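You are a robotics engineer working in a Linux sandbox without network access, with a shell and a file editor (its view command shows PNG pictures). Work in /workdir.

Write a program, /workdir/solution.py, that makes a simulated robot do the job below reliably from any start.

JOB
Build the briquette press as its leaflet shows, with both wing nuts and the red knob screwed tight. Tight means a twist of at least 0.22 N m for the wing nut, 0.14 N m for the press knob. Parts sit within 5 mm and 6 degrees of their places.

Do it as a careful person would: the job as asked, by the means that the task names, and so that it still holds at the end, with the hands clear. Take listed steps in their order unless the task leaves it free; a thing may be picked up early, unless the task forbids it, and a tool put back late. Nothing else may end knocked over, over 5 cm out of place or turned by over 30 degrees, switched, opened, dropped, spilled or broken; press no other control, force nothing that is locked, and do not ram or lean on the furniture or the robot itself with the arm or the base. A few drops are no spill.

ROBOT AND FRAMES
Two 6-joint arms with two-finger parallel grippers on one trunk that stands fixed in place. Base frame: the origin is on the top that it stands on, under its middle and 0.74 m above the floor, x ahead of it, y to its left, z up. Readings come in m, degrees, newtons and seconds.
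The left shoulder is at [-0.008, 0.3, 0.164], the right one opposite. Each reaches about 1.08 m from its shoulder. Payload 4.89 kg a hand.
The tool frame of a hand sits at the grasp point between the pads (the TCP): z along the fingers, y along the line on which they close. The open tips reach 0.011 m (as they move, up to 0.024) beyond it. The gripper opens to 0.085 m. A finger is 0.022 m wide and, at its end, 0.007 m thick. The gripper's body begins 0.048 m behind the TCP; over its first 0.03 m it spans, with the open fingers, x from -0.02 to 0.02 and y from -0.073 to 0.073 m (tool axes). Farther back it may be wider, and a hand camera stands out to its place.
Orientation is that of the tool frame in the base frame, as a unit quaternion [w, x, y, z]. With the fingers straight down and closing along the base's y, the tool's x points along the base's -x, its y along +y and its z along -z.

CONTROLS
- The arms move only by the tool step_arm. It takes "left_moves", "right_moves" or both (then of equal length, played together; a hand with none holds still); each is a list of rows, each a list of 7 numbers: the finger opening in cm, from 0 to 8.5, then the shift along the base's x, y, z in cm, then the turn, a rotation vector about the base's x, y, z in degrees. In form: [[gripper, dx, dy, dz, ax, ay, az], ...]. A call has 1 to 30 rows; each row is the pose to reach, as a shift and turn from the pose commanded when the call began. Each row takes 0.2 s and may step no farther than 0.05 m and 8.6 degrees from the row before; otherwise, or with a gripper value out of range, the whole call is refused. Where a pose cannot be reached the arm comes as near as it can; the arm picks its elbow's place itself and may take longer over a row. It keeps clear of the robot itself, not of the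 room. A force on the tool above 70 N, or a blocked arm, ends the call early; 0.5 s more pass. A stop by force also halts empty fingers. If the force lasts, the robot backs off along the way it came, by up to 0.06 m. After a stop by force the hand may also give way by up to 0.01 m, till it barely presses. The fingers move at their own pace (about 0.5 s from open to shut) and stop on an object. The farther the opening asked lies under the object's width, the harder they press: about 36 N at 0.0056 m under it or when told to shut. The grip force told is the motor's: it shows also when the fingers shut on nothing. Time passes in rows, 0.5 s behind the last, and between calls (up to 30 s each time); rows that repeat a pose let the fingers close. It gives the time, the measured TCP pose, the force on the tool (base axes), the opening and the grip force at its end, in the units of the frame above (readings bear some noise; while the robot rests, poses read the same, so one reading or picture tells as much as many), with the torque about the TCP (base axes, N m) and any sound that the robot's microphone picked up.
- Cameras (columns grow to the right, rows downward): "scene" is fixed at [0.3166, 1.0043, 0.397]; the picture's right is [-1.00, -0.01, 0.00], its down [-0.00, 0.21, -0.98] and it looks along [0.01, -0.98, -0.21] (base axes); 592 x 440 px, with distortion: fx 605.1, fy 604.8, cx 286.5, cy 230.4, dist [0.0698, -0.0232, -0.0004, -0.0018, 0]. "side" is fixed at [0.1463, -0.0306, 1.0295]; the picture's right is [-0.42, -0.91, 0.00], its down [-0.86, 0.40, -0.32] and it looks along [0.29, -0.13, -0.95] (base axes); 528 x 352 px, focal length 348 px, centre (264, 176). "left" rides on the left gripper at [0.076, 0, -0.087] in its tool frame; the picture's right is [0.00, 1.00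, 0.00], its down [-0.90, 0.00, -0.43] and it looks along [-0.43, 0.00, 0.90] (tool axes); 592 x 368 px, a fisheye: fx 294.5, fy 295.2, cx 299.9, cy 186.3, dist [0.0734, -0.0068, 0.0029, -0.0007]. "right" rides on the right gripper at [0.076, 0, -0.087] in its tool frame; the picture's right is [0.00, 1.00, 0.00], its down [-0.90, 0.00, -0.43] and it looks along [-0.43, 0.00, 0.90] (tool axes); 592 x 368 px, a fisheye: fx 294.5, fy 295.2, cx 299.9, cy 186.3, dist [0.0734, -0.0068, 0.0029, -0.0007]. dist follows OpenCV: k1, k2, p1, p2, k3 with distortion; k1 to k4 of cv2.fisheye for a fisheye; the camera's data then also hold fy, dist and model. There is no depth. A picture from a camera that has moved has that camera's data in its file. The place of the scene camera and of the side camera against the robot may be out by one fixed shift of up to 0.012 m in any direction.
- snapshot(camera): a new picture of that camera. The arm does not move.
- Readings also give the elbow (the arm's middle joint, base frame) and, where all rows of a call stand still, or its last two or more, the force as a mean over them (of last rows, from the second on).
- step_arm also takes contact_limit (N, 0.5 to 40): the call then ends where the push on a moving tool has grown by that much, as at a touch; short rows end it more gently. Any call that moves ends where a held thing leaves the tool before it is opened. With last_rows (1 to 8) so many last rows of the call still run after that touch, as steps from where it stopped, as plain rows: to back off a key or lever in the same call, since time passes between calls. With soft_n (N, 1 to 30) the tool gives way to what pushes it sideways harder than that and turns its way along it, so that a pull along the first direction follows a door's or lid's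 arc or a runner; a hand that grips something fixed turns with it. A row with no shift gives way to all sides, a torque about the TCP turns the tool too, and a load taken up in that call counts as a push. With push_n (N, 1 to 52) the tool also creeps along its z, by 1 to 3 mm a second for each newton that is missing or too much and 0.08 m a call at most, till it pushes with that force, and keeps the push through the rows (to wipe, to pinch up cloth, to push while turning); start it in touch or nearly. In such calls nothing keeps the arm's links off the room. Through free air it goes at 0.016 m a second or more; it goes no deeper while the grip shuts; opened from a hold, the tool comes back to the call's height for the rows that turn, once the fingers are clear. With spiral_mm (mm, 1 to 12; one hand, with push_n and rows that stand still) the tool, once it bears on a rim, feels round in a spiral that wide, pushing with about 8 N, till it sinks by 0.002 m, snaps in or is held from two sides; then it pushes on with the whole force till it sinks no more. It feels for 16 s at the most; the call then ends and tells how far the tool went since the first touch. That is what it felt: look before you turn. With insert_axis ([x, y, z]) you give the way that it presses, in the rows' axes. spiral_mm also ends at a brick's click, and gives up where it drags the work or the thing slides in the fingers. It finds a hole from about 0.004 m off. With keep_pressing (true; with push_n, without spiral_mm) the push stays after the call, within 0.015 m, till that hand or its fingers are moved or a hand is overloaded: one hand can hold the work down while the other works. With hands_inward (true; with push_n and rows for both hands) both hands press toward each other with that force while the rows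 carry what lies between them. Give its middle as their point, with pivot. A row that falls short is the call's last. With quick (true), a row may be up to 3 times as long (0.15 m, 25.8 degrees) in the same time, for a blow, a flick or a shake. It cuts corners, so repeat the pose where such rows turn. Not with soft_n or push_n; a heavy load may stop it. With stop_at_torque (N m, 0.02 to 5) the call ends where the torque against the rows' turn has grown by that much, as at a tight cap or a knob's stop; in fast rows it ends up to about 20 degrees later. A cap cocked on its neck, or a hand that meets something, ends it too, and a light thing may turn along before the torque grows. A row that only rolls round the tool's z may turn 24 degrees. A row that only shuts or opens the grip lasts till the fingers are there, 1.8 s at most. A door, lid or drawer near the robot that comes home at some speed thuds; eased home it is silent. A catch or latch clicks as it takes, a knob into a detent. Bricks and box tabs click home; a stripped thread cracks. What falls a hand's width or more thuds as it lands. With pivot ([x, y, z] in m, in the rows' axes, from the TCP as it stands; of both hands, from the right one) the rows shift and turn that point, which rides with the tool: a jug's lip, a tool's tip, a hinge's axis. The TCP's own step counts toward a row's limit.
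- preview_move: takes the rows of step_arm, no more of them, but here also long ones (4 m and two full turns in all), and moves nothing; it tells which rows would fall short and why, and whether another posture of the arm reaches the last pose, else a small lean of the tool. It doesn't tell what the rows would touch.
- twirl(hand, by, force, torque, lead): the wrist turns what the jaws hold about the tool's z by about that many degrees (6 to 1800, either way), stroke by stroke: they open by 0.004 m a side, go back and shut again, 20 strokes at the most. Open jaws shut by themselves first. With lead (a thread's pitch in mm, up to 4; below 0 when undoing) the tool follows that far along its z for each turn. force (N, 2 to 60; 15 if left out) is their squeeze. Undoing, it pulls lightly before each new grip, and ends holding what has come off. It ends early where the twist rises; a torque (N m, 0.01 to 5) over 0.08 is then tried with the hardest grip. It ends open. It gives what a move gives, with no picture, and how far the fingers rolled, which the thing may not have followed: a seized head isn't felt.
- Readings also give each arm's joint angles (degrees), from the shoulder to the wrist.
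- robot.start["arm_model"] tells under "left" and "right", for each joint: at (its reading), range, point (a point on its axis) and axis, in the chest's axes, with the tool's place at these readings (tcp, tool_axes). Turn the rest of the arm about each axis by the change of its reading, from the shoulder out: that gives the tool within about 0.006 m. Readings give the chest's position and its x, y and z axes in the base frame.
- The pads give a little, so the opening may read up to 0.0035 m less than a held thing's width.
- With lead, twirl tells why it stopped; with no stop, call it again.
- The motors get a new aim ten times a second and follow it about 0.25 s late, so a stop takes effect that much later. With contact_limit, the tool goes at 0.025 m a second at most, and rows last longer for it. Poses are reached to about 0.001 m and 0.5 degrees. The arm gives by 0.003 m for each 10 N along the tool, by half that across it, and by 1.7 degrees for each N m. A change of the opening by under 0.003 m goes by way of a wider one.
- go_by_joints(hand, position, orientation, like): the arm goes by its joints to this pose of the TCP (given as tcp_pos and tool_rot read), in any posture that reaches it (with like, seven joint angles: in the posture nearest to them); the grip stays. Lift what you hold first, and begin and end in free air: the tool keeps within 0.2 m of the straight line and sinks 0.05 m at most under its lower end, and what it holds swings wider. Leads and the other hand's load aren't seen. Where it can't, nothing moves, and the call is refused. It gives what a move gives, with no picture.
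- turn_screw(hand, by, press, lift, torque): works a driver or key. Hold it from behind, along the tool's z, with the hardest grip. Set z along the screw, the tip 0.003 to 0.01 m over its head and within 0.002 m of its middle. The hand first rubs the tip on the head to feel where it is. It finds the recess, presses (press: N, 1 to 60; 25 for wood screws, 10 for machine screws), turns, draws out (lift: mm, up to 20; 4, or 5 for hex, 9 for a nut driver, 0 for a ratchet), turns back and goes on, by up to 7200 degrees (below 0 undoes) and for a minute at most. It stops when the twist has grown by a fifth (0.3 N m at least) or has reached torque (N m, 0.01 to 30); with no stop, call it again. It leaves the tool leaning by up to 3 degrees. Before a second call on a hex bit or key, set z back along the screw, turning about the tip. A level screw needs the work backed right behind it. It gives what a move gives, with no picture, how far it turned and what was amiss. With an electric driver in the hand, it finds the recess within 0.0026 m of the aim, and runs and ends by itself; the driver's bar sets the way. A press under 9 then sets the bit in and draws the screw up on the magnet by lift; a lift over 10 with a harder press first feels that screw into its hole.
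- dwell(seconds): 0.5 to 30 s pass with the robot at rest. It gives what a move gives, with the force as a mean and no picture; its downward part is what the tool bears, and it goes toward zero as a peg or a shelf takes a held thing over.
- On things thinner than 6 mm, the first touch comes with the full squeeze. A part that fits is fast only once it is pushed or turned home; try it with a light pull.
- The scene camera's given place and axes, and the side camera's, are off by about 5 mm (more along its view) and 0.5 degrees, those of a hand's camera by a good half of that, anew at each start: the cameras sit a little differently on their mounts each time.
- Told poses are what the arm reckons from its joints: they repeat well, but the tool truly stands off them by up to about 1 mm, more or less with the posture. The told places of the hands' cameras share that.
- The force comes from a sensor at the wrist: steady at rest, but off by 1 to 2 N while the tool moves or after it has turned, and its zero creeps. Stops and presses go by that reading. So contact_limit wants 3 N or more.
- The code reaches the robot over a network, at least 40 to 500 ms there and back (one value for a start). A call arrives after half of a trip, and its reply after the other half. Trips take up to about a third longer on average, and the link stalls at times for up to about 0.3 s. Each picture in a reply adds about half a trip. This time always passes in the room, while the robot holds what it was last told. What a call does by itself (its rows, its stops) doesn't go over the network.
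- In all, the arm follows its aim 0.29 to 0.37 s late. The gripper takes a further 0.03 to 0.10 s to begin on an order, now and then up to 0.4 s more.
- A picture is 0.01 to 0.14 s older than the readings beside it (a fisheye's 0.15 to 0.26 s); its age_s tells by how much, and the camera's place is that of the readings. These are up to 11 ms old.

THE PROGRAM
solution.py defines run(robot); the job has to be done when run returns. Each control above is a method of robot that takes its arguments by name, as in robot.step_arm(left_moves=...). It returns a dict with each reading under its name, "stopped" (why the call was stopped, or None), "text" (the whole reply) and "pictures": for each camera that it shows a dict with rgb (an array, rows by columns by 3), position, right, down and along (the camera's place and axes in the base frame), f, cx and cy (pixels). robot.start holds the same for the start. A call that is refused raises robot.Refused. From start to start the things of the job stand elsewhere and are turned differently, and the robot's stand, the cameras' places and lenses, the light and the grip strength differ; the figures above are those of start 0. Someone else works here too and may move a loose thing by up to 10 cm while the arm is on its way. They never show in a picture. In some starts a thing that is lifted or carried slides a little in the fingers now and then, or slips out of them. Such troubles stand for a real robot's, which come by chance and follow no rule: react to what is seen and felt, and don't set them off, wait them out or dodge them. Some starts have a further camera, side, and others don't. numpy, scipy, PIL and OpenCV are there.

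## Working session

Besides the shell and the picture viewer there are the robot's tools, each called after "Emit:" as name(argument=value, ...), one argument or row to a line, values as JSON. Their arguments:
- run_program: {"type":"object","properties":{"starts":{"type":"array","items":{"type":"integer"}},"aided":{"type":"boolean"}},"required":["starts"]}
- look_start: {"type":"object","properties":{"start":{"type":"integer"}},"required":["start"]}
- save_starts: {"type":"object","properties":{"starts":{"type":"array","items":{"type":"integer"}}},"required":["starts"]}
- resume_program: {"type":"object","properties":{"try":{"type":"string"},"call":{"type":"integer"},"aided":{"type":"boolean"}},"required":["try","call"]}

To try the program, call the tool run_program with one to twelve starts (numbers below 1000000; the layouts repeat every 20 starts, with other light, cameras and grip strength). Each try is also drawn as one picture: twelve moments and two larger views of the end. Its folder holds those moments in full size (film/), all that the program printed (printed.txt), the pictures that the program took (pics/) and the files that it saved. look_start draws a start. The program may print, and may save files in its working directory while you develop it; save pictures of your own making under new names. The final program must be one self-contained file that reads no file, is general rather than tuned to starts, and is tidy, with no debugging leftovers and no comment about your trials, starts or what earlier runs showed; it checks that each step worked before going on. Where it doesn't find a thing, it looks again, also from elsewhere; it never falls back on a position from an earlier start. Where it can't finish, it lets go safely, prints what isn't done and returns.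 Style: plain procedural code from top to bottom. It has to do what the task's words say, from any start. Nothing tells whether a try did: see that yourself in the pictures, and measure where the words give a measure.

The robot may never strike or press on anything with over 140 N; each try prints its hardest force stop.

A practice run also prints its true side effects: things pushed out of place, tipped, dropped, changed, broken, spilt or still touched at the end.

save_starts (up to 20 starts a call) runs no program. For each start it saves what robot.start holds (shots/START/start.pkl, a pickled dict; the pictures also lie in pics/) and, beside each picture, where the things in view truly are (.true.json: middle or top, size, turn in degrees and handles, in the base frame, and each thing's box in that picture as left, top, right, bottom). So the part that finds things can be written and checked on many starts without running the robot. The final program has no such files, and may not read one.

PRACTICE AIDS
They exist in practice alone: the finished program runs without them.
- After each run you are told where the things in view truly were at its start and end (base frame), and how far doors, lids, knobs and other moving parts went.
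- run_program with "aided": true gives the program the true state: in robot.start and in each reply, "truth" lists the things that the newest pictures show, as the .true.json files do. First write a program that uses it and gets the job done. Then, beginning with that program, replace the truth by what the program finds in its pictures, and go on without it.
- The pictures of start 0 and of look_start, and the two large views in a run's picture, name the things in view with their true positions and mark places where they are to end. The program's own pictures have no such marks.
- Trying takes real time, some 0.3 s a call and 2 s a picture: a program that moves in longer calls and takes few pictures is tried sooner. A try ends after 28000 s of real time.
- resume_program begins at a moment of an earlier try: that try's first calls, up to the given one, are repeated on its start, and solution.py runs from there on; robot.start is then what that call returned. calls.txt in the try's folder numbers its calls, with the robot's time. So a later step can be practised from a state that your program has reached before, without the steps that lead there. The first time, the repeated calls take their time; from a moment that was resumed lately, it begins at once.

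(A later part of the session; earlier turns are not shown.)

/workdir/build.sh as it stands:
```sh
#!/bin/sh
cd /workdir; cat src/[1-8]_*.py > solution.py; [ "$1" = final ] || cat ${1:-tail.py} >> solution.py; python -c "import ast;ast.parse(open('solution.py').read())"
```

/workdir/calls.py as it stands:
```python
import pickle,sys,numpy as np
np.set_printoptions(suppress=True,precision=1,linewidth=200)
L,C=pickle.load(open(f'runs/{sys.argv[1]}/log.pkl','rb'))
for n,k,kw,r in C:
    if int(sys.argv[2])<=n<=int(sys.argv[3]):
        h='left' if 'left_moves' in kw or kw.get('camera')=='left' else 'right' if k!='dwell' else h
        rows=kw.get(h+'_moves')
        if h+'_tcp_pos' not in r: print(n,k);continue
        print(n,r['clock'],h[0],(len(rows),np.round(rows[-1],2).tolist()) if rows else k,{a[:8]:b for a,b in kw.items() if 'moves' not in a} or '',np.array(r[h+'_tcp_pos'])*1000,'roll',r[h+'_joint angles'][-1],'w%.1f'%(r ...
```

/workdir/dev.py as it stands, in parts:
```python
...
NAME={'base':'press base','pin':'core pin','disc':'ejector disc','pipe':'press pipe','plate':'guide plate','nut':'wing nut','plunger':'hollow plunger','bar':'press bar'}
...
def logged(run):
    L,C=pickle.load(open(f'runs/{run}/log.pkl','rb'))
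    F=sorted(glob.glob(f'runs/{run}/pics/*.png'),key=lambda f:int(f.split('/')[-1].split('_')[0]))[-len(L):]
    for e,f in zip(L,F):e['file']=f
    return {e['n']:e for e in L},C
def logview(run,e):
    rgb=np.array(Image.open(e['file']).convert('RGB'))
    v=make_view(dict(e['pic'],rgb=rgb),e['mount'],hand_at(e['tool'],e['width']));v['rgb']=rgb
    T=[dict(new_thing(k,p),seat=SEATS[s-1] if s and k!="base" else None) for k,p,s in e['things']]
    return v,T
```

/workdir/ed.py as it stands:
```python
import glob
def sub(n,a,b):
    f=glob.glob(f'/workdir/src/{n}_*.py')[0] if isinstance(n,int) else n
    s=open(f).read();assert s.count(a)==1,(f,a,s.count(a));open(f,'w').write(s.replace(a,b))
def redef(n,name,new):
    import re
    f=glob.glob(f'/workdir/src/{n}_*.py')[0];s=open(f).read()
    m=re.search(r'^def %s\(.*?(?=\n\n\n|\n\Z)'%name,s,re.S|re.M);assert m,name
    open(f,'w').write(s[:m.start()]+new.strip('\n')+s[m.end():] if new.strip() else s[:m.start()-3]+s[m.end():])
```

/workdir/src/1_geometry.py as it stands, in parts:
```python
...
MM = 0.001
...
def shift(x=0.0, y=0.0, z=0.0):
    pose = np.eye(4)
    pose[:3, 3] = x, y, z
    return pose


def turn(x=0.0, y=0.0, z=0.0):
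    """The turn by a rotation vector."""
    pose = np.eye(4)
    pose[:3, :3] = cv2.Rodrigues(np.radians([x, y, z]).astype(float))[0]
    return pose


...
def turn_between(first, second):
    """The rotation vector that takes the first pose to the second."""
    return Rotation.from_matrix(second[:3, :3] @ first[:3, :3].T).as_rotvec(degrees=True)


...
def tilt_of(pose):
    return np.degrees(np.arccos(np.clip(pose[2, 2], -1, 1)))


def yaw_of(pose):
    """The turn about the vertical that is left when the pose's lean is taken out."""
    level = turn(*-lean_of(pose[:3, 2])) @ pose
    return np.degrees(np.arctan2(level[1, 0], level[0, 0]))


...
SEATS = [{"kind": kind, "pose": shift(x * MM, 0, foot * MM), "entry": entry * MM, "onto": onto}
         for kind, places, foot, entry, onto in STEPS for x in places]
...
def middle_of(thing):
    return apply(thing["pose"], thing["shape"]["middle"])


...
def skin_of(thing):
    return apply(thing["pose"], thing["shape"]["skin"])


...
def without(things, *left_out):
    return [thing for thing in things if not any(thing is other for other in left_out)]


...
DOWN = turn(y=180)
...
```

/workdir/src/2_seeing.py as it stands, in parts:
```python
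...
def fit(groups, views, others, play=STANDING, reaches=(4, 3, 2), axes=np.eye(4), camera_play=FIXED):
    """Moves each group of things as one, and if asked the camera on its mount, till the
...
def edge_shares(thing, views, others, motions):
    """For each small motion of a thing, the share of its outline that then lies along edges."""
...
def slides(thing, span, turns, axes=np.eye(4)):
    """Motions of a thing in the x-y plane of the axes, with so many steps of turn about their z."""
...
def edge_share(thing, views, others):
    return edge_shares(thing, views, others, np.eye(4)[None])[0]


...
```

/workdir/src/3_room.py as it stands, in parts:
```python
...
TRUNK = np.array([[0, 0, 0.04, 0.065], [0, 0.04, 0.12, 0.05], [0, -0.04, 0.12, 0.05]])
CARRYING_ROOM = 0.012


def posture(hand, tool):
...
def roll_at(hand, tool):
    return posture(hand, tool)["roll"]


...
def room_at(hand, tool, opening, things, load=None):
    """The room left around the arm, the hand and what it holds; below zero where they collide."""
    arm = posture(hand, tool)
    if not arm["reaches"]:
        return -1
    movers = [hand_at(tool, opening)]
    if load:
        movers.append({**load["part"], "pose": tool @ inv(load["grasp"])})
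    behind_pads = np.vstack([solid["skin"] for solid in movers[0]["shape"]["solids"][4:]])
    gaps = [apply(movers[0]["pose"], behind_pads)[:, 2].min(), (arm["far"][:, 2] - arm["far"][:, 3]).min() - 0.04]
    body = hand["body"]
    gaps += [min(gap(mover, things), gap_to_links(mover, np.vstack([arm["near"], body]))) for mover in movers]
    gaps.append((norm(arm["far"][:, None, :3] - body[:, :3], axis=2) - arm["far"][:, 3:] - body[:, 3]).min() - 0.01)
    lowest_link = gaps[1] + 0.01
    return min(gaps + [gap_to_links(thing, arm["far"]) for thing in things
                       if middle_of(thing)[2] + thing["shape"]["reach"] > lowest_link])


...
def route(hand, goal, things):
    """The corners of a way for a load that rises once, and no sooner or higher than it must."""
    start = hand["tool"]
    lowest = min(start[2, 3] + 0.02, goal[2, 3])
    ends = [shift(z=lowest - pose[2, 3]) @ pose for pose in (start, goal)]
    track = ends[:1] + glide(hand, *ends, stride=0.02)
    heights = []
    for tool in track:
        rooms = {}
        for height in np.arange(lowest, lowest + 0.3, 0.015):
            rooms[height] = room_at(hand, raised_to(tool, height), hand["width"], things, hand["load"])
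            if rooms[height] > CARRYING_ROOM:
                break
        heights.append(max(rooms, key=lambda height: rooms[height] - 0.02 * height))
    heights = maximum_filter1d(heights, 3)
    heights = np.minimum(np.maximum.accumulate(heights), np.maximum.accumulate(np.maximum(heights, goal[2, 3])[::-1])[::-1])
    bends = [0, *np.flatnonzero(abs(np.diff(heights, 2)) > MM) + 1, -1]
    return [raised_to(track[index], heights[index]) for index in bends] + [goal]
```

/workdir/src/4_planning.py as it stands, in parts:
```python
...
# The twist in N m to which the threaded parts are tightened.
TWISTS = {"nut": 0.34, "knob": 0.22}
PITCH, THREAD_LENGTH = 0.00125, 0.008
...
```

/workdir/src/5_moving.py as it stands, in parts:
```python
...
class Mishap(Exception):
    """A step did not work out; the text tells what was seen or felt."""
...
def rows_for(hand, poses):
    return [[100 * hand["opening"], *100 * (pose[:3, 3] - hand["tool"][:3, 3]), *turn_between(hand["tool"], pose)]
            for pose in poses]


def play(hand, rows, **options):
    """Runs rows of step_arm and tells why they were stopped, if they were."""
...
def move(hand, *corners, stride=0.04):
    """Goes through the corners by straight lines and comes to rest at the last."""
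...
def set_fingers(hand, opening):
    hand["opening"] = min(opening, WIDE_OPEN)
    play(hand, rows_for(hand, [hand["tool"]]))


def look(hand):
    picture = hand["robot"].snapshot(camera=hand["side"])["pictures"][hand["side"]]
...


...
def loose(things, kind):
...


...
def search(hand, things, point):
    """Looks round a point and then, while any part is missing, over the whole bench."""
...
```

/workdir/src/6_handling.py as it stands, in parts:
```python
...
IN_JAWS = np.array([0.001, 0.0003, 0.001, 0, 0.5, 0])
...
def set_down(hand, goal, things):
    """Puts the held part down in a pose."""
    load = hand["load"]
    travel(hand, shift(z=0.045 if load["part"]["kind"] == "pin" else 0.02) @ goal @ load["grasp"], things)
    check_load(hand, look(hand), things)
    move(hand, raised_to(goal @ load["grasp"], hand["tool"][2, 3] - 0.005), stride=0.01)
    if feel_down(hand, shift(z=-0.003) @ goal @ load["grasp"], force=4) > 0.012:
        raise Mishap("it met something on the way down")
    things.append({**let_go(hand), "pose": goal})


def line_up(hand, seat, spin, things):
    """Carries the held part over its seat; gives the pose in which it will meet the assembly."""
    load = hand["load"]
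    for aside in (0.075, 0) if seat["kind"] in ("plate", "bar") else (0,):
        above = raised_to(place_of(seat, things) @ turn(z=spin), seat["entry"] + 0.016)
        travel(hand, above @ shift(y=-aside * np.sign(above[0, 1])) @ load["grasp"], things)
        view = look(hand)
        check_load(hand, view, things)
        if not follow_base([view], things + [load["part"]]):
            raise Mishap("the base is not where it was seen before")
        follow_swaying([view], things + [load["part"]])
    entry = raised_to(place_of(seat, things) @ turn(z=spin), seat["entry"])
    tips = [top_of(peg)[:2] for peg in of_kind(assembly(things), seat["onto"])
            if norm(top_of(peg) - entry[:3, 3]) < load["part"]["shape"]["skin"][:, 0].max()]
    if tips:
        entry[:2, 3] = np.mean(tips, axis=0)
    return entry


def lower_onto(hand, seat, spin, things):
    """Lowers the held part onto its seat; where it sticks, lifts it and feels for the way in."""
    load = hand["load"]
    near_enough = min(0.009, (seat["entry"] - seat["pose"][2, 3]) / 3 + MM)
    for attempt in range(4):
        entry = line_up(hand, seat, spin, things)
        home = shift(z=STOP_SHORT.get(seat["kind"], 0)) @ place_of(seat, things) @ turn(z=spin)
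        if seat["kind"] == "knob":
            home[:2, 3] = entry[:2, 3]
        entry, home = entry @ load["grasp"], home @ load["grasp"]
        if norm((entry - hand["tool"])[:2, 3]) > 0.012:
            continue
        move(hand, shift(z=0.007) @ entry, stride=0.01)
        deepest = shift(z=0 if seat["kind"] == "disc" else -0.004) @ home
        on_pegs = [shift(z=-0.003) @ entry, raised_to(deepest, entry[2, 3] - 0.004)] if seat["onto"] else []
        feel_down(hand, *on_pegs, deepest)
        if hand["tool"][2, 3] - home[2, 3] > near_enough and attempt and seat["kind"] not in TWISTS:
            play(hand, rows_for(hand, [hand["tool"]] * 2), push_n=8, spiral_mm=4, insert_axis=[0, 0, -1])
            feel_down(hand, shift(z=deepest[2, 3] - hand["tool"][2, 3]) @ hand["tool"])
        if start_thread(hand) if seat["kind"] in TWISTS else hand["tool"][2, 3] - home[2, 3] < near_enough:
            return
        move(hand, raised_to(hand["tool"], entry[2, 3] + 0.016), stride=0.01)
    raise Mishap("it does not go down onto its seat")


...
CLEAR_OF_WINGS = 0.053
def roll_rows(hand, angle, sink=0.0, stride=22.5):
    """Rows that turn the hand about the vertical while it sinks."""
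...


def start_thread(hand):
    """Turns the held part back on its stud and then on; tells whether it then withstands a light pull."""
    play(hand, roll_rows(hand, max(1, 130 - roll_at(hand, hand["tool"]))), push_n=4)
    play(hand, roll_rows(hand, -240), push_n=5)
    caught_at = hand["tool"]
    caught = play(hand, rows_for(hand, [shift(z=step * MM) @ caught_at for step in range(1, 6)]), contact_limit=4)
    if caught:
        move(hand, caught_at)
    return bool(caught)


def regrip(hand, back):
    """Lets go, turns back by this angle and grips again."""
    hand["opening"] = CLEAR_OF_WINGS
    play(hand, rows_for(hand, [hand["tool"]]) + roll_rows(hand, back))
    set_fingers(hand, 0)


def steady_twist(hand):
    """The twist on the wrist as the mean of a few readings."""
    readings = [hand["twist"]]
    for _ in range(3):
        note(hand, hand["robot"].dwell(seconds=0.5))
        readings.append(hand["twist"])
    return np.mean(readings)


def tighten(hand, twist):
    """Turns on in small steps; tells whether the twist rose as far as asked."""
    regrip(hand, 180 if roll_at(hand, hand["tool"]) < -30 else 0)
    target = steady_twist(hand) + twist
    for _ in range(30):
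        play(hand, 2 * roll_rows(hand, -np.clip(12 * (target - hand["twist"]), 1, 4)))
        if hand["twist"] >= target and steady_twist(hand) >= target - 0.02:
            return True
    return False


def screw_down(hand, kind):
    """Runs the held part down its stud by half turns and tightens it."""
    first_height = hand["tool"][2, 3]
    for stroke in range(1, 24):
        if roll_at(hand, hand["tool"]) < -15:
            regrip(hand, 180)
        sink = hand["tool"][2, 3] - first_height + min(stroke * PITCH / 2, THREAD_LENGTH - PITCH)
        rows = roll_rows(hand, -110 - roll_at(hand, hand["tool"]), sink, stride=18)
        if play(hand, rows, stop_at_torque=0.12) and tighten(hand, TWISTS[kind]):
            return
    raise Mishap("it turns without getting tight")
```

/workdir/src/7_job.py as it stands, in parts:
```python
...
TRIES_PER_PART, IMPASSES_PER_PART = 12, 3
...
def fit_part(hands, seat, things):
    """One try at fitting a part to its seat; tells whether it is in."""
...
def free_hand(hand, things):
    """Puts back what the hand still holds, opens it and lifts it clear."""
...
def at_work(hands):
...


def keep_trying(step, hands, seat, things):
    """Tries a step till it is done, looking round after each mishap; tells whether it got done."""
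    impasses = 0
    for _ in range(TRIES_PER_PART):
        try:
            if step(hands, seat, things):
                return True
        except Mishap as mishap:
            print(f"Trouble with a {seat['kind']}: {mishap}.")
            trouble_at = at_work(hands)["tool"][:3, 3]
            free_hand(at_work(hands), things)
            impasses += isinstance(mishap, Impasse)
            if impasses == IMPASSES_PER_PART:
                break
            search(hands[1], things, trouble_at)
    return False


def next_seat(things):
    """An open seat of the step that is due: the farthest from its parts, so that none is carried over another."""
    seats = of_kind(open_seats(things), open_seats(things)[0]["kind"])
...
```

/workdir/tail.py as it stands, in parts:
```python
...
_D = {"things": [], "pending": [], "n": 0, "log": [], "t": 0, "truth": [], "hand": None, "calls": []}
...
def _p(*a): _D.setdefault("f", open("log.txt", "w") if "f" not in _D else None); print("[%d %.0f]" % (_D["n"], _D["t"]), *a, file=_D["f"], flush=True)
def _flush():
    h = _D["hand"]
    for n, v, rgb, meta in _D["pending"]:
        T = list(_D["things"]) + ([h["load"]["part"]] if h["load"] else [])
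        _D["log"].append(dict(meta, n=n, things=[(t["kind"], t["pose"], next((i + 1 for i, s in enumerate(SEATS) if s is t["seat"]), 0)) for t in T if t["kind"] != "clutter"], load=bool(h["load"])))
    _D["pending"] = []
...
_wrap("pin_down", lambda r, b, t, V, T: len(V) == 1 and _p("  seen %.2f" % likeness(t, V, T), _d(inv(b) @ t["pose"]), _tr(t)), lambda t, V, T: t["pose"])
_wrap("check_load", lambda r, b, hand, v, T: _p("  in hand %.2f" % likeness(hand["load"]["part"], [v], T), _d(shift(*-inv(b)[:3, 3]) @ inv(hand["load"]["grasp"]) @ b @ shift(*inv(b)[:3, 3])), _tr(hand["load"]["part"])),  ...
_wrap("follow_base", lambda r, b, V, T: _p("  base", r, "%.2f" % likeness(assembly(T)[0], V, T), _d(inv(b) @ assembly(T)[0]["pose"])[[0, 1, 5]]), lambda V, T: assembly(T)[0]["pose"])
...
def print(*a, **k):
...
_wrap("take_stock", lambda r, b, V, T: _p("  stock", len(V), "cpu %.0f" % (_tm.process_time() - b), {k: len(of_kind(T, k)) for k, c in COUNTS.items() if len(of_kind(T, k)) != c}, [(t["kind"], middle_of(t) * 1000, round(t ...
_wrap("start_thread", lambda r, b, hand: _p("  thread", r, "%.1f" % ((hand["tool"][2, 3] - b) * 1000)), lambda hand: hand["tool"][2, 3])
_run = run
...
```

```bash
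cd /workdir && python - <<'E'
from ed import *
redef(6,'start_thread','''
def start_thread(hand):
    """Turns the held part onto its stud; tells whether it then withstands a light pull."""
    play(hand, roll_rows(hand, -np.clip(roll_at(hand, hand["tool"]) + 110, 5, 270)), push_n=5)
    caught_at = hand["tool"]
    caught = play(hand, rows_for(hand, [shift(z=step * MM) @ caught_at for step in range(1, 6)]), contact_limit=4)
    if caught:
        move(hand, caught_at)
    return bool(caught)
''')
redef(6,'regrip','''
def regrip(hand, back):
    """Lets go, turns back by this angle and grips again; gives how far the free wrist's twist changed."""
    set_fingers(hand, CLEAR_OF_WINGS)
    before = hand["twist"]
    if back:
        play(hand, roll_rows(hand, back))
    change = abs(hand["twist"] - before)
    set_fingers(hand, 0)
    return change
''')
redef(6,'steady_twist','')
redef(6,'tighten','''
def tighten(hand, twist):
    """Turns on in small steps; tells whether the twist rose as far as asked."""
    regrip(hand, 180 if roll_at(hand, hand["tool"]) < -30 else 0)
    readings = [hand["twist"]]
    for _ in range(30):
        play(hand, 2 * roll_rows(hand, -3))
        readings.append(hand["twist"])
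        if min(readings[-2:]) >= readings[0] + twist:
            return True
    return False
''')
redef(6,'screw_down','''
def screw_down(hand, kind):
    """Runs the held part down its stud by half turns and tightens it."""
    first_height = hand["tool"][2, 3]
    for stroke in range(1, 24):
        drag = regrip(hand, 180) if roll_at(hand, hand["tool"]) < -15 else 0.3
        sink = hand["tool"][2, 3] - first_height + min(stroke * PITCH / 2, THREAD_LENGTH - PITCH)
        rows = roll_rows(hand, -110 - roll_at(hand, hand["tool"]), sink, stride=18)
        if play(hand, rows, stop_at_torque=drag + 0.12) and tighten(hand, TWISTS[kind]):
            return
    raise Mishap("it turns without getting tight")
''')
sub('tail.py','''            _flush()
            try:''','''            _flush()
            if _D["t"] > _D.get("limit", 1500) or _D["n"] > 800: raise RuntimeError("dev limit")
            try:''')
E
cat tail.py > exp_nut.py; cat >> exp_nut.py <<'E'
SEATS[:] = [s for s in SEATS if s["kind"] in ("plate", "nut")][:2]
def build_press(hands, things):
    _D["things"] = things
    keep_trying(fit_part, hands, SEATS[0], things)
    c = [t["centre"] for t in hands[0]["robot"].start["truth"] if t["name"] == "wing nut"][0]
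    other = max(loose(things, "nut"), key=lambda t: norm(middle_of(t) - c))
    global parts_for
    parts_for = lambda seat, T: without(loose(T, "nut"), other)
    fit_part(hands, SEATS[1], things)
def tighten(hand, twist):
    regrip(hand, 180 if roll_at(hand, hand["tool"]) < -30 else 0)
    z = hand["twist"]; o = []
    for k in range(45):
        look(hand)
        y = {t["name"]: t["yaw"] for t in _D["truth"]}
        o.append("%.0f/%s/%s:%.2f w%.1f" % (yaw_of(hand["tool"] @ DOWN), y.get("wing nut"), y.get("guide plate"), hand["twist"] - z, hand["width"] * 1000))
        if hand["twist"] - z > 1.6: break
        play(hand, 2 * roll_rows(hand, -3))
    _p("CURVE", " | ".join(o))
    return True
E
./build.sh exp_nut.py
```

```text
(no output)
```

Emit:
run_program(
  starts=[1,6],
  aided=true,
)

```text
start 1: the program ran to its end; ended at 150 s after 71 calls; force stops 0; side effects: none; picture: runs/016_start1/film.png
truly, at the start (base frame, m): press base middle [0.386, -0.132, 0.054], turned -97.0 degrees; core pin middle [0.536, 0.097, 0.055], turned -110.0 degrees; ejector disc middle [0.273, 0.066, 0.008], turned -100.0 degrees; press pipe middle [0.332, 0.149, 0.038], turned -79.0 degrees; hollow plunger middle [0.501, -0.257, 0.056], turned -87.0 degrees; core pin middle [0.521, 0.055, 0.055], turned -110.0 degrees; ejector disc middle [0.215, 0.114, 0.008], turned -97.0 degrees; press pipe middle [0.43, 0.081, 0.038], turned -79.0 degrees; hollow plunger middle [0.33, -0.323, 0.056], turned -84.0 degrees; core pin middle [0.506, 0.014, 0.055], turned -110.0 degrees; ejector disc middle [0.34, 0.047, 0.008], turned -101.0 degrees; press pipe middle [0.425, 0.159, 0.038], turned -55.0 degrees; hollow plunger middle [0.408, -0.398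, 0.056], turned -81.0 degrees; guide plate middle [0.257, -0.138, 0.017], turned -83.0 degrees; press bar middle [0.52, -0.131, 0.016], turned -95.0 degrees; wing nut middle [0.155, -0.315, 0.013], turned -48.0 degrees
truly, at the end (base frame, m): press base middle [0.386, -0.132, 0.054], turned -97.0 degrees; core pin middle [0.536, 0.097, 0.055], turned -110.0 degrees; ejector disc middle [0.273, 0.066, 0.008], turned -100.0 degrees; press pipe middle [0.332, 0.149, 0.038], turned -79.0 degrees; hollow plunger middle [0.501, -0.257, 0.056], turned -87.0 degrees; core pin middle [0.521, 0.055, 0.055], turned -110.0 degrees; ejector disc middle [0.215, 0.114, 0.008], turned -97.0 degrees; press pipe middle [0.43, 0.081, 0.038], turned -79.0 degrees; hollow plunger middle [0.33, -0.323, 0.056], turned -84.0 degrees; core pin middle [0.506, 0.014, 0.055], turned -110.0 degrees; ejector disc middle [0.34, 0.047, 0.008], turned -101.0 degrees; press pipe middle [0.425, 0.159, 0.038], turned -55.0 degrees; hollow plunger middle [0.408, -0.398, 0.056], turned -81.0 degrees; guide plate middle [0.386, -0.131, 0.094], turned -96.0 degrees; press bar middle [0.52, -0.131, 0.016], turned -95.0 degrees; wing nut middle [0.168, -0.148, 0.013], turned -30.0 degrees
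Not fitted: nut
t 149.6 calls 71 cpu 28

start 6: the program ran to its end; ended at 285 s after 169 calls; force stops 0; side effects: none; picture: runs/016_start6/film.png
truly, at the start (base frame, m): press base middle [0.403, -0.129, 0.054], turned -92.0 degrees; core pin middle [0.527, 0.143, 0.055], turned -96.0 degrees; ejector disc middle [0.262, 0.054, 0.008], turned -79.0 degrees; press pipe middle [0.348, 0.166, 0.038], turned -74.0 degrees; hollow plunger middle [0.315, -0.318, 0.056], turned -101.0 degrees; core pin middle [0.522, 0.099, 0.055], turned -96.0 degrees; ejector disc middle [0.187, 0.143, 0.008], turned -72.0 degrees; press pipe middle [0.391, 0.083, 0.038], turned -71.0 degrees; hollow plunger middle [0.429, -0.418, 0.056], turned -73.0 degrees; core pin middle [0.517, 0.055, 0.055], turned -96.0 degrees; ejector disc middle [0.329, 0.071, 0.008], turned -93.0 degrees; press pipe middle [0.446, 0.153, 0.038], turned -84.0 degrees; hollow plunger middle [0.414, -0.324, 0.056], turned -75.0 degrees; guide plate middle [0.246, -0.12, 0.017], turned -87.0 degrees; press bar middle [0.523, -0.159, 0.016], turned -87.0 degrees; wing nut middle [0.18, -0.282, 0.013], turned -71.0 degrees
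truly, at the end (base frame, m): press base middle [0.403, -0.129, 0.054], turned -92.0 degrees; core pin middle [0.527, 0.143, 0.055], turned -96.0 degrees; ejector disc middle [0.262, 0.054, 0.008], turned -79.0 degrees; press pipe middle [0.348, 0.166, 0.038], turned -74.0 degrees; hollow plunger middle [0.315, -0.318, 0.056], turned -101.0 degrees; core pin middle [0.522, 0.099, 0.055], turned -96.0 degrees; ejector disc middle [0.187, 0.143, 0.008], turned -72.0 degrees; press pipe middle [0.391, 0.083, 0.038], turned -71.0 degrees; hollow plunger middle [0.429, -0.418, 0.056], turned -73.0 degrees; core pin middle [0.517, 0.055, 0.055], turned -96.0 degrees; ejector disc middle [0.329, 0.071, 0.008], turned -93.0 degrees; press pipe middle [0.446, 0.153, 0.038], turned -84.0 degrees; hollow plunger middle [0.414, -0.324, 0.056], turned -75.0 degrees; guide plate middle [0.404, -0.129, 0.094], turned -92.0 degrees; press bar middle [0.523, -0.159, 0.016], turned -87.0 degrees; wing nut middle [0.399, -0.243, 0.112], turned -111.0 degrees
The press is built, with both wing nuts and the knob tight.
t 285.3 calls 169 cpu 17
```

```bash
cd /workdir; grep -A30 "PICK . nut" runs/016_start6/log.txt | cut -c1-1500; python t_tw.py 016_start6 58 112 left
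```

```text
[53 110] PICK l nut [ 179.4 -281.4    0. ] tilt 0 lean 0 cost 6.8 w 18
[55 116]   seen 1.22 [-1.4 -0.   0.   0.   0.   0.3] truth-est [ 0.1  0.8 -0.1] tilt 0
[57 122]   down 0.4  [1.3, -0.7, 0.5]
[58 123] picked True w 18.0
[60 127]   in hand 1.21 [ 1.2 -0.2  4.6 -0.   3.6  0. ] truth-est [-0.2  0.4 -0.1] tilt 1
[60 127]   base True 1.20 [-0.9 -0.1 -0. ]
[62 131]   down 3.4 stop [0.5, 0.1, 0.7]
[65 136]   thread True -0.3
[113 234]    ! step_arm stopped in row 8 (left hand): the torque grew by the amount asked {}
[165 277] CURVE 97/-69.0/-92.0:0.00 w17.7 | 94/-69.0/-92.0:0.03 w17.1 | 91/-69.0/-92.0:0.06 w16.8 | 88/-69.0/-92.0:0.16 w16.5 | 86/-69.0/-92.0:0.30 w16.8 | 83/-70.0/-92.0:0.51 w17.1 | 80/-72.0/-92.0:0.57 w17.1 | 77/-75.0/-92.0:0.70 w17.7 | 74/-77.0/-92.0:0.67 w17.7 | 71/-80.0/-92.0:0.71 w18.0 | 68/-82.0/-92.0:0.83 w18.0 | 66/-84.0/-92.0:0.90 w18.3 | 63/-87.0/-92.0:0.86 w18.3 | 60/-89.0/-92.0:1.04 w18.8 | 57/-91.0/-92.0:0.98 w19.1 | 54/-94.0/-92.0:1.18 w19.7 | 51/-96.0/-92.0:1.22 w20.0 | 48/-97.0/-92.0:1.28 w20.9 | 46/-99.0/-92.0:1.37 w21.2 | 43/-101.0/-92.0:1.41 w21.5 | 40/-103.0/-92.0:1.51 w22.3 | 37/-105.0/-92.0:1.49 w22.9 | 34/-107.0/-92.0:1.50 w23.5 | 31/-109.0/-92.0:1.60 w24.1 | 28/-111.0/-92.0:1.69 w24.9
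[168 280]   base True 1.12 [-0.5 -0.2 -0.3]
[168 280]   seated 1 1.33 [ -0.1   0.2   0.    0.    0.  -18.8] truth-est [ 0.1  1.  -0.1] tilt 0
[169 285] SAY The press is built, with both wing nuts and the knob tight.
[169 285] SAY t 285.3 calls 169 cpu 17
016_start6 -2:0.02 11:0.01 11:0.02 c11:0.02 p-111:0.01 c-111:-0.04 -111:-0.04 o-111:-0.01 o71:0.02 71:0.00(3N) S-112:-0.02 o-112:-0.07(3N) o70:0.00 70:-0.03 S-112:-0.01 o-112:-0.04 o70:0.01 70:0.01 S-112:-0.04 o-112:-0.08 o70:0.00 70:0.00 S-112:-0.04 o-112:-0.06(3N) o70:0.00 70:-0.03 S-112:-0.01 o-112:-0.04(3N) o70:0.02 70:0.02 S-112:-0.01 o-112:-0.03 o70:-0.02 70:-0.01(3N) S-112:-0.01 o-112:-0.04 o70:0.00 70:-0.02 S-112:-0.07(3N) o-112:-0.03 o70:0.02 70:0.01 S-112:-0.02(3N) o-112:-0.07(3N) o70:0.01 70:0.00 S-112:-0.01 o-112:-0.05(3N) o70:-0.01 70:0.02 S-112:0.00 o-112:-0.04 o70:0.03 70:0.01
```

```bash
cd /workdir && python calls.py 015_start1 1270 1280 | cut -c1-220; cat show.py | head -20; python show.py 015_start1 s=1.5 c=2 1269 1274
```

```text
1270 1820.2 l (2, [4.5, -0.11, 0.12, -1.0, 0.2, -0.11, -0.09])  [ 330.3 -323.   155. ] roll 0.4 w44.7 F [-0.7, 0.5, 0.2] T 0.09 
1271 1823.6 l (13, [4.5, 0.01, -0.03, -6.15, -0.26, 0.02, -0.09]) {'contact_': 5} [ 330.3 -323.1   93.4] roll 0.3 w44.7 F [-0.4, -0.1, 0.0] T 0.0 
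1272 1825.6 l (1, [0.0, 0.0, 0.0, 0.0, 0.0, 0.0, 0.0])  [ 330.3 -323.1   93.5] roll 0.3 w34.3 F [-0.4, -0.3, 0.5] T 0.0 
1273 1829.6 l (14, [0.0, -11.02, 16.43, 11.99, 0.2, -0.11, 0.36])  [ 220.6 -158.9  215.9] roll 1.7 w34.1 F [0.9, -0.8, 3.7] T -0.02 
1274 snapshot
1275 1831.6 l (3, [0.0, 0.07, 0.07, -1.07, 4.23, 2.59, 0.14])  [ 220.9 -158.   214.5] roll 1.8 w34.1 F [-2.2, 3.0, 25.8] T 0.0 
1276 1835.7 l (14, [0.0, 11.02, -16.54, -10.03, -0.15, -0.17, -0.45])  [ 331.4 -323.5  102.3] roll 0.5 w33.5 F [-1.8, -1.5, -0.7] T 0.16 
1277 1836.9 l (1, [4.45, 0.0, 0.0, 0.0, 0.0, 0.0, 0.0])  [ 331.3 -323.4  102.3] roll 0.1 w44.7 F [-0.2, 0.0, -0.1] T 0.0 
1278 1839.5 l (9, [4.45, 0.0, 0.0, 14.27, 0.0, 0.0, 0.0])  [ 331.2 -323.5  244.5] roll 0.2 w44.7 F [-0.1, 0.1, -0.1] T -0.03 
1279 1844.6 l (21, [4.45, 20.89, 74.33, 17.95, -2.76, -4.08, 60.02])  [540.2 419.6 424.6] roll -16.4 w44.7 F [1.1, -0.6, -0.1] T -0.09 
1280 1847.2 l (9, [4.45, -11.24, 30.87, -0.06, 0.22, 0.08, 40.0])  [427.9 728.9 424.3] roll -16.3 w44.7 F [1.3, -0.6, -0.4] T -0.14 
# show.py RUN [crop=x0,y0,x1,y1] [s=scale] [raw] n n n
from dev import *
run=sys.argv[1];L,C=logged(run);crop=None;s=1;raw=False;ns=[];cols=2
for a in sys.argv[2:]:
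    if a.startswith('crop='):crop=eval(a[5:])
    elif a.startswith('s='):s=eval(a[2:])
    elif a.startswith('c='):cols=eval(a[2:])
    elif a=='raw':raw=True
    else:ns.append(int(a))
O=[]
for n in ns:
    v,T=logview(run,L[n]);im=draw(v,[] if raw else T,s)
    if crop: im=im[int(crop[1]*s):int(crop[3]*s),int(crop[0]*s):int(crop[2]*s)].copy()
    cv2.putText(im,str(n),(5,15),0,.5,(0,255,255));O.append(im)
sheet(O,min(cols,len(O)))
```

View /workdir/v/a.png

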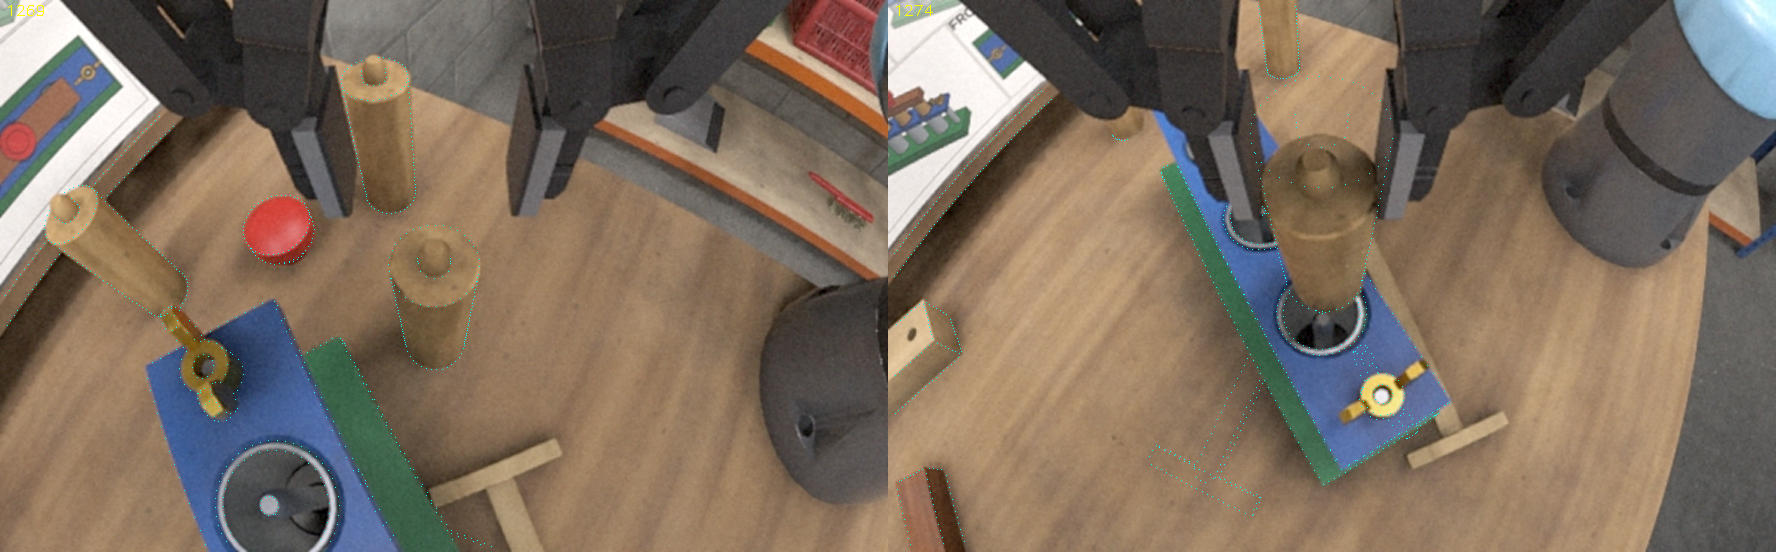

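```bash
cd /workdir && for r in 015_start1 014_start1 014_start6 015_start16; do echo == $r; grep -B4 -A5 "Trouble with a \(disc\|bar\|pin\)\|nut: it left" runs/$r/log.txt | cut -c1-170 | head -24; done; cat t_load.py
```

```text
== 015_start1
[110 201]   seated 1 0.99 [0.3 0.1 0.  0.  0.  0. ] truth-est [-0.9  1.3 -0.1] tilt 0
[112 201] PICK r disc [216.2 113.    0. ] tilt 0 lean 0 cost 8.1 w 36
[114 206]   seen 1.11 [0.2 0.2 0.  0.  0.  0. ] truth-est [-1.4  0.8 -0.1] tilt 0
[116 212]   down 0.4  [-0.7, -0.1, 0.3]
[117 213] SAY Trouble with a disc: the fingers did not close on it.
[125 228]   base True 1.09 [0.2 0.2 0.1]
[125 228]   stock 3 cpu 1 {} []
[127 228] PICK r disc [272. 172.   0.] tilt 0 lean 0 cost 8.5 w 36
[129 235]   seen 1.14 [-0.   0.2  0.   0.   0.   0. ] truth-est [-1.   0.8 -0.1] tilt 0
[131 241]   down 0.3  [0.1, -0.1, 0.1]
== 014_start1
[95 174]   seen 1.12 [0.7 0.1 0.  0.  0.  0. ] truth-est [-1.8  0.4 -0.1] tilt 0
[97 179]   down -0.1  [-0.2, 0.1, 0.0]
[98 181] picked True w 35.9
[99 184]    ! step_arm stopped in row 10 (right hand): the held thing left the tool {}
[99 184] SAY Trouble with a disc: it left the fingers.
[107 199]   base True 1.05 [-0.5  0.1  0. ]
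[107 199]   stock 3 cpu 2 {} []
[109 199] PICK r disc [297.9  13.4   0. ] tilt 0 lean 0 cost 7.0 w 36
[111 207]   seen 1.22 [-0.1 -0.   0.   0.   0.   0. ] truth-est [-0.8  0.6 -0.1] tilt 0
[113 212]   down 0.5  [-0.4, 0.3, -0.4]
--
[211 394]   seen 1.37 [ 0.  -0.1  0.   0.   0.   0. ] truth-est [-181.9  124.6   -0.1] tilt 0
[213 400]   down 0.5  [0.1, -0.3, 0.3]
[214 401] picked True w 17.2
[215 405]    ! step_arm stopped in row 9 (right hand): the held thing left the tool {}
[215 405] SAY Trouble with a nut: it left the fingers.
[223 418]   base True 1.11 [-0.3 -0.3 -0. ]
[223 418]   stock 3 cpu 1 {} []
[224 418]    ! preview_move  {'short': "row 5 (row 5: the arm would meet the robot's body"}
[226 418]    ! preview_move  {'short': "row 6 (row 6: the arm would meet the robot's body"}
[228 418]    ! preview_move  {'short': "row 8 (row 8: the arm would meet the robot's body"}
== 014_start6
[167 322]   seen 1.14 [ 0.3 -0.1  0.   0.   0.   0. ] truth-est [ 0.1 -1.1  0.5] tilt 0
[169 327]   down 0.4  [0.2, 0.6, -0.4]
[170 328] picked True w 7.5
[172 335]    ! step_arm stopped in row 22 (right hand): the held thing left the tool {}
[172 335] SAY Trouble with a bar: it left the fingers.
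[180 353]   base True 1.12 [-0.6  0.2  0.1]
[180 353]   stock 3 cpu 2 {} []
[182 353] PICK r plate [ 245.2 -118.7   12. ] tilt 0 lean 0 cost 2.3 w 58
[184 359]   seen 1.24 [-0.8 -0.1  0.   0.   0.  -0. ] truth-est [ 0.6 -0.4  0. ] tilt 0
[186 365]   down 0.3  [0.3, 0.1, -0.1]
== 015_start16
[34 65] PICK r pin [523.9  71.9   5. ] tilt 0 lean 0 cost 3.2 w 10
[36 86]   seen 1.07 [ 0. -1.  0.  0.  0. -0.] truth-est [0.2 1.1 0. ] tilt 0
[38 91]   down -0.4  [-0.4, -0.5, 0.1]
[39 92] picked True w 9.9
[40 94] SAY Trouble with a pin: it left the fingers.
[48 110]   base True 1.12 [-0.3  0.1  0. ]
[48 110]   stock 3 cpu 3 {} []
[50 110] PICK r pin [524.2  72.    5. ] tilt 0 lean 0 cost 3.6 w 10
[52 122]   seen 0.99 [ 0.1 -0.5  0.   0.   0.   0. ] truth-est [0.3 0.9 0. ] tilt 0
[54 127]   down -0.2  [0.1, 0.3, -0.1]
--
[219 472]   in hand 1.17 [-0.3  0.5  0.2  0.  -0.1 -0. ] truth-est [-1.1  1.1  0. ] tilt 0
[219 472]   base True 1.01 [ 0.4 -0.6 -0.4]
[221 476]   down 2.9 stop [0.1, -0.2, 0.8]
[222 478]    ! step_arm stopped in row 8 (left hand): the held thing left the tool {}
[222 478] SAY Trouble with a nut: it left the fingers.
[233 508]   base True 1.07 [-6.3  8.8  4.5]
[233 508] SAY ~~~~~~~^^^^^^^^^^^^^^^
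  File "solution.py", line 1618, in f
    r = g(*a, **k)
  File "solution.py", line 1572, in build_press
from dev import *
def truth_of(e,t):
    c=[x for x in e['truth'] if x['name']==NAME.get(t['kind'])]
    return min(c,key=lambda x:norm(np.array(x['centre'])-middle_of(t))) if c else None
if __name__=='__main__':
  for run in sys.argv[1:]:
    L,C=logged(run)
    for n,e in L.items():
        if e['load'] and e['grasp'] is not None and e['things'][-1][0]!='plate':
            v,T=logview(run,e);part=T.pop();P0=e['tool']@inv(e['grasp']);part['pose']=P0;m0=middle_of(part)
            tr=truth_of(e,part);R=e['tool'][:3,:3]
            o='%s %d %s true %s tilt %s |'%(run[4:],n,part['kind'],((np.array(tr['centre'])-m0-[.0007,.001,0])@R*1000).round(1),tr['tilt'])
            for turns in (None,0,5):
                g={**part,'pose':P0 if turns is None else best_slide(part,[v],T,e['tool']@turn(x=90),.012,turns)@P0}
                fit([[g]],[v],T,IN_JAWS*[1,1,1,1,1 if turns else .3,1],axes=e['tool'])
                o+=' %s %.1f %.2f |'%(((middle_of(g)-m0)@R*1000).round(1),(turn_between(P0,g['pose'])@R)[1],edge_shares(g,[v],T,np.eye(4)[None])[0])
            print(o)
```

```bash
cd /workdir && python - <<'E'
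from ed import *
redef(6,'check_load','''
def doubt_of(part, motions):
    """How unlikely each motion of a held part is: it slides down more readily than aside."""
    skin = skin_of(part)[::7]
    moved = skin @ motions[:, :3, :3].transpose(0, 2, 1) + motions[:, None, :3, 3] - skin
    moved[..., 2] = np.maximum(moved[..., 2], moved[..., 2] / 3)
    return 10 * norm(moved, axis=2).mean(axis=1)


def check_load(hand, view, things):
    """Sees how the held part sits in the fingers."""
    load = hand["load"]
    part = load["part"]
    part["pose"] = hand["tool"] @ inv(load["grasp"])
    guesses = [dict(part)]
    for drop in np.linspace(0, SLIDE - 0.006, 3):
        lower = {**part, "pose": shift(z=-drop) @ part["pose"]}
        motions = slides(lower, 0.009, 7, hand["tool"] @ turn(x=90))
        ratings = edge_shares(lower, [view], things, motions) - doubt_of(part, motions @ shift(z=-drop))
        guesses.append({**part, "pose": motions[ratings.argmax()] @ lower["pose"]})
    for guess in guesses:
        fit([[guess]], [view], things, IN_JAWS, axes=hand["tool"])
    ratings = np.array([edge_share(guess, [view], things) for guess in guesses])
    ratings[1:] -= 0.05 + doubt_of(part, np.array([guess["pose"] for guess in guesses[1:]]) @ inv(part["pose"]))
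    part["pose"] = guesses[ratings.argmax()]["pose"]
    load["grasp"] = inv(part["pose"]) @ hand["tool"]
''')
sub(3,"CARRYING_ROOM = 0.012","CARRYING_ROOM = 0.012\n# How far a part may slide down in the fingers without leaving them.\nSLIDE = 0.03")
sub(3,'''        movers.append({**load["part"], "pose": tool @ inv(load["grasp"])})''','''        movers += [{**load["part"], "pose": shift(z=-drop) @ tool @ inv(load["grasp"])}
                   for drop in (0, SLIDE - CARRYING_ROOM)]''')
sub(3,"start[2, 3] + 0.02, goal","start[2, 3] + SLIDE, goal")
sub(6,'''shift(z=0.045 if load["part"]["kind"] == "pin" else 0.02) @ goal''','''shift(z=SLIDE + 0.03 * (load["part"]["kind"] == "pin")) @ goal''')
sub(6,'''seat["entry"] + 0.016)''','''seat["entry"] + SLIDE + 2 * MM)''')
sub(6,'''        if norm((entry - hand["tool"])[:2, 3]) > 0.012:''','''        if norm((entry - hand["tool"])[:2, 3]) > 0.012 or norm(turn_between(hand["tool"], entry)) > 5:''')
sub(6,"for attempt in range(4):","for attempt in range(5):")
redef(6,'tighten','''
def tighten(hand, twist):
    """Turns on in small steps while the part resists; tells whether the twist rose as far as asked."""
    regrip(hand, 180 if roll_at(hand, hand["tool"]) < -30 else 0)
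    zero, felt = hand["twist"], [0]
    while len(felt) < (30 if felt[-1] > 0.13 else 8):
        play(hand, 2 * roll_rows(hand, -3))
        felt.append(hand["twist"] - zero)
        if min(felt[-2:]) >= twist:
            return True
    return False
''')
sub(6,"sink, stride=18)","sink, stride=18 if stroke < 10 else 10)")
sub(4,'{"nut": 0.34, "knob": 0.22}','{"nut": 0.38, "knob": 0.24}')
redef(7,'keep_trying','''
def keep_trying(step, hands, seat, things):
    """Tries a step till it is done, looking round after each mishap; tells whether it got done."""
    impasses, trouble_at = 0, None
    for _ in range(TRIES_PER_PART):
        try:
            if trouble_at is not None:
                search(hands[1], things, trouble_at)
                trouble_at = None
            if step(hands, seat, things):
                return True
        except Mishap as mishap:
            print(f"Trouble with a {seat['kind']}: {mishap}.")
            trouble_at = at_work(hands)["tool"][:3, 3]
            free_hand(at_work(hands), things)
            impasses += isinstance(mishap, Impasse)
            if impasses == IMPASSES_PER_PART:
                break
    return False
''')
E
cat > t_load.py <<'E'
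from dev import *
def truth_of(e,t):
    c=[x for x in e['truth'] if x['name']==NAME.get(t['kind'])]
    return min(c,key=lambda x:norm(np.array(x['centre'])-middle_of(t))) if c else None
if __name__=='__main__':
  by={}
  for run in sys.argv[1:]:
    L,C=logged(run)
    for n,e in L.items():
        if e['load'] and e['grasp'] is not None:
            v,T=logview(run,e);part=T.pop();P0=e['tool']@inv(e['grasp']);part['pose']=P0;m0=middle_of(part)
            tr=truth_of(e,part);t0=time.process_time()
            check_load({'tool':e['tool'],'load':{'part':part,'grasp':e['grasp']}},v,T)
            d=(middle_of(part)-m0)*1000;err=(np.array(tr['centre'])-middle_of(part))*1000 if tr else d*0
            by.setdefault(part['kind'],[]).append((edge_share(part,[v],T),time.process_time()-t0))
            if norm(d)>2.5 or 50>norm(err)>2.7 or tilt_of(part['pose'])>2: print(run,n,part['kind'],'moved',d.round(1),'err',err.round(1),'tilt %.1f'%tilt_of(part['pose']),tr and tr['tilt'],'%.2f'%edge_share(part,[v],T))
  for k,v in by.items():print(k,len(v),np.min(v,0),np.mean(v,0))
E
./build.sh; (python t_load.py 015_start1 015_start6 013_start0 016_start6 014_start6 > v/p1.txt 2>&1 & python t_load.py 015_start14 015_start16 013_start16 014_start1 > v/p2.txt 2>&1; wait); cat v/p1.txt v/p2.txt
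```

```text
015_start1 57 pin moved [-1.9 -0.5 -3.1] err [0.7 0.8 2.9] tilt 5.9 0 0.80
015_start1 62 pin moved [2.2 0.  1.7] err [ 2.5  0.8 -4. ] tilt 5.8 4 0.71
015_start1 91 disc moved [ 0.3 -0.5  4.1] err [-1.5  1.5 -0.3] tilt 0.2 0 0.88
015_start1 1274 plunger moved [  2.   -4.1 -22.7] err [ 0.3 -1.6 -0.8] tilt 8.2 9 0.54
015_start6 77 pin moved [ 8.4  1.1 -1.8] err [-7.5 -1.7  9.3] tilt 0.6 5 0.77
016_start6 60 nut moved [ 1.3 -1.5 -7.7] err [-1.9  2.   2.9] tilt 0.5 1 0.66
016_start6 119 nut moved [-0.3  2.6 -3.8] err [-0.2 -2.1  3.8] tilt 7.8 0 0.44
016_start6 123 nut moved [ 0.1  4.2 -7.1] err [-0.5 -3.8  7.1] tilt 8.1 0 0.45
014_start6 57 pin moved [  2.5   0.1 -33.2] err [-2.3 -0.7 33.4] tilt 11.9 1 0.82
014_start6 59 pin moved [ 4.3 -0.1 -0.3] err [-10.2  -0.1  11.2] tilt 4.3 9 0.75
014_start6 189 plate moved [ 0.   1.3 -2.1] err [ 0.4 -2.1  2.9] tilt 0.4 0 0.99
pin 15 [0.6  0.13] [0.7  0.16]
disc 12 [0.69 0.13] [0.79 0.18]
pipe 12 [0.77 0.12] [0.84 0.18]
bar 5 [0.84 0.16] [0.87 0.21]
plate 10 [0.92 0.21] [0.94 0.29]
nut 33 [0.31 0.1 ] [0.47 0.19]
plunger 6 [0.54 0.15] [0.67 0.17]
knob 1 [0.85 0.21] [0.85 0.21]
015_start14 57 pin moved [ -3.1  -1.3 -22.4] err [ 2.9  0.7 22.7] tilt 14.5 0 0.83
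013_start16 360 nut moved [ 0.4 -0.1 -2.5] err [235.2 -70.5  86.1] tilt 66.5 0 0.52
013_start16 379 nut moved [ 0.1 -0.4 -0.6] err [235.5 -94.2  84.7] tilt 89.9 0 0.51
013_start16 391 nut moved [-0.3 -0.2 -8.4] err [235.6 -95.3  87.6] tilt 8.0 0 0.57
014_start1 200 plate moved [ 0.4 -0.4  0.1] err [-0.7  2.9  0.1] tilt 0.8 0 0.95
pin 12 [0.63 0.13] [0.71 0.14]
disc 12 [0.69 0.11] [0.76 0.14]
pipe 12 [0.78 0.11] [0.82 0.13]
bar 3 [0.87 0.16] [0.89 0.18]
plate 10 [0.92 0.2 ] [0.94 0.22]
nut 9 [0.51 0.1 ] [0.62 0.11]
plunger 2 [0.74 0.14] [0.77 0.15]
```

```bash
cd /workdir && for r in 015_start1 015_start6 014_start6 015_start14; do echo == $r; sed -n '/PICK . pin/,/PICK . disc/p' runs/$r/log.txt | grep "in hand\|stop" | cut -c1-130; done; cat crop.py; python show.py 014_start6 crop=230,60,370,260 s=3 c=4 raw 41 57 59 && cp v/a.png v/b.png && python show.py 015_start1 crop=230,60,370,260 s=3 c=4 raw 41 57 62 && python -c "
import cv2,numpy as np
cv2.imwrite('v/a.png',np.vstack([cv2.imread('v/b.png'),cv2.imread('v/a.png')]))"
```

```text
== 015_start1
[42 86]   in hand 1.05 [ 0.6 -0.2  0.5 -0.   0.1 -0. ] truth-est [-0.9  0.5 -1.2] tilt 0
[44 90]   down 4.8 stop [-0.8, -0.6, 0.9]
[57 108]   in hand 1.03 [ 9.  -0.6 -2.5  0.   4.  -0. ] truth-est [ 4.2  1.3 -2.6] tilt 0
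[59 112]   down 26.3 stop [-0.1, -0.1, 0.9]
[62 115]   in hand 0.90 [-7.6 -0.1 -0.8  0.  -5.9  0. ] truth-est [ 2.3  0.8 -3.4] tilt 4
[64 119]   down 7.7 stop [0.0, -0.2, -0.1]
[77 138]   in hand 1.02 [-0.3 -0.4  0.  -0.   0.1 -0. ] truth-est [-0.4  0.7 -0.4] tilt 0
[79 142]   down 4.2 stop [0.3, 0.1, -0.3]
== 015_start6
[42 87]   in hand 1.17 [ 4.4  1.   9.9  0.   8.3 -0. ] truth-est [-3.3 -0.3 10.5] tilt 0
[57 111]   in hand 1.08 [ 0.4  0.5 -0.2  0.   0.2  0. ] truth-est [ 0.2  0.2 -0.3] tilt 0
[59 115]   down 4.2 stop [0.0, -0.5, 0.7]
[72 134]   in hand 0.90 [4.8 1.  7.3 0.  4.4 0. ] truth-est [ 1.9 -0.5  7.8] tilt 1
[74 138]   down 16.1 stop [-0.2, 0.4, 0.5]
[77 141]   in hand 1.16 [-7.7  0.1 -1.4 -0.  -1.9 -0. ] truth-est [-5.  -1.4  5.6] tilt 5
== 014_start6
[42 85]   in hand 1.11 [ 0.4  0.6  0.2 -0.   0.2 -0. ] truth-est [-0.4 -0.6  0.2] tilt 0
[44 90]   down 3.7 stop [-0.4, -0.5, 1.0]
[57 109]   in hand 1.09 [ 4.   0.5 10.8 -0.   8.8  0. ] truth-est [-3.4 -0.9 11.6] tilt 1
[59 111]   in hand 1.22 [-6.6  0.1 -1.1  0.  -4.4 -0. ] truth-est [-8.4 -0.3  8.9] tilt 9
[61 116]   down 1.8 stop [0.8, 0.3, -0.1]
[74 135]   in hand 0.98 [ 0.3  0.7 -0.4 -0.   0.3 -0. ] truth-est [ 0.5 -0.2 -0.7] tilt 0
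[76 139]   down 4.3 stop [0.0, -0.6, 0.4]
== 015_start14
[42 93]   in hand 0.88 [ 0.7 -0.1  0.4 -0.   0.3 -0. ] truth-est [-0.1 -0.2  0.2] tilt 0
[44 98]   down 4.0 stop [0.0, -0.2, 0.1]
[57 117]   in hand 0.84 [ 0.1 -0.2  0.4  0.   0.3 -0. ] truth-est [-0.4 -0.5  0.7] tilt 0
[59 122]   down 3.5 stop [-0.2, -0.2, 0.4]
[72 141]   in hand 0.79 [ 0.6 -0.2  0.2  0.   0.3 -0. ] truth-est [ 0.3  0.2 -0.1] tilt 0
[74 146]   down 4.1 stop [-0.9, 0.7, 0.3]
# crop.py KIND half scale run:n ... : crops round the things of a kind (nearest the camera axis)
from dev import *
kind,half,s=sys.argv[1],int(sys.argv[2]),int(sys.argv[3]);O=[];raw='raw' in sys.argv
for a in sys.argv[4:]:
    if a=='raw':continue
    run,n=a.split(':');L,C=logged(run);e=L[int(n)];v,T=logview(run,e)
    t=min(of_kind(T,kind),key=lambda t:norm(middle_of(t)-e['tool'][:3,3]));x,y=project(v,middle_of(t));x,y=int(591-x),int(367-y)
    im=cv2.copyMakeBorder(draw(v,[] if raw else [t],s),*[half*s]*4,cv2.BORDER_CONSTANT)[y*s:(y+2*half)*s,x*s:(x+2*half)*s].copy();cv2.putText(im,a,(5,15),0,.5,(0,255,255));O.append(im)
sheet(O,min(len(O),max(1,1700//(2*half*s))))Traceback (most recent call last):
  File "/workdir/show.py", line 12, in <module>
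    v,T=logview(run,L[n]);im=draw(v,[] if raw else T,s)
                    ~^^^
KeyError: 41
```

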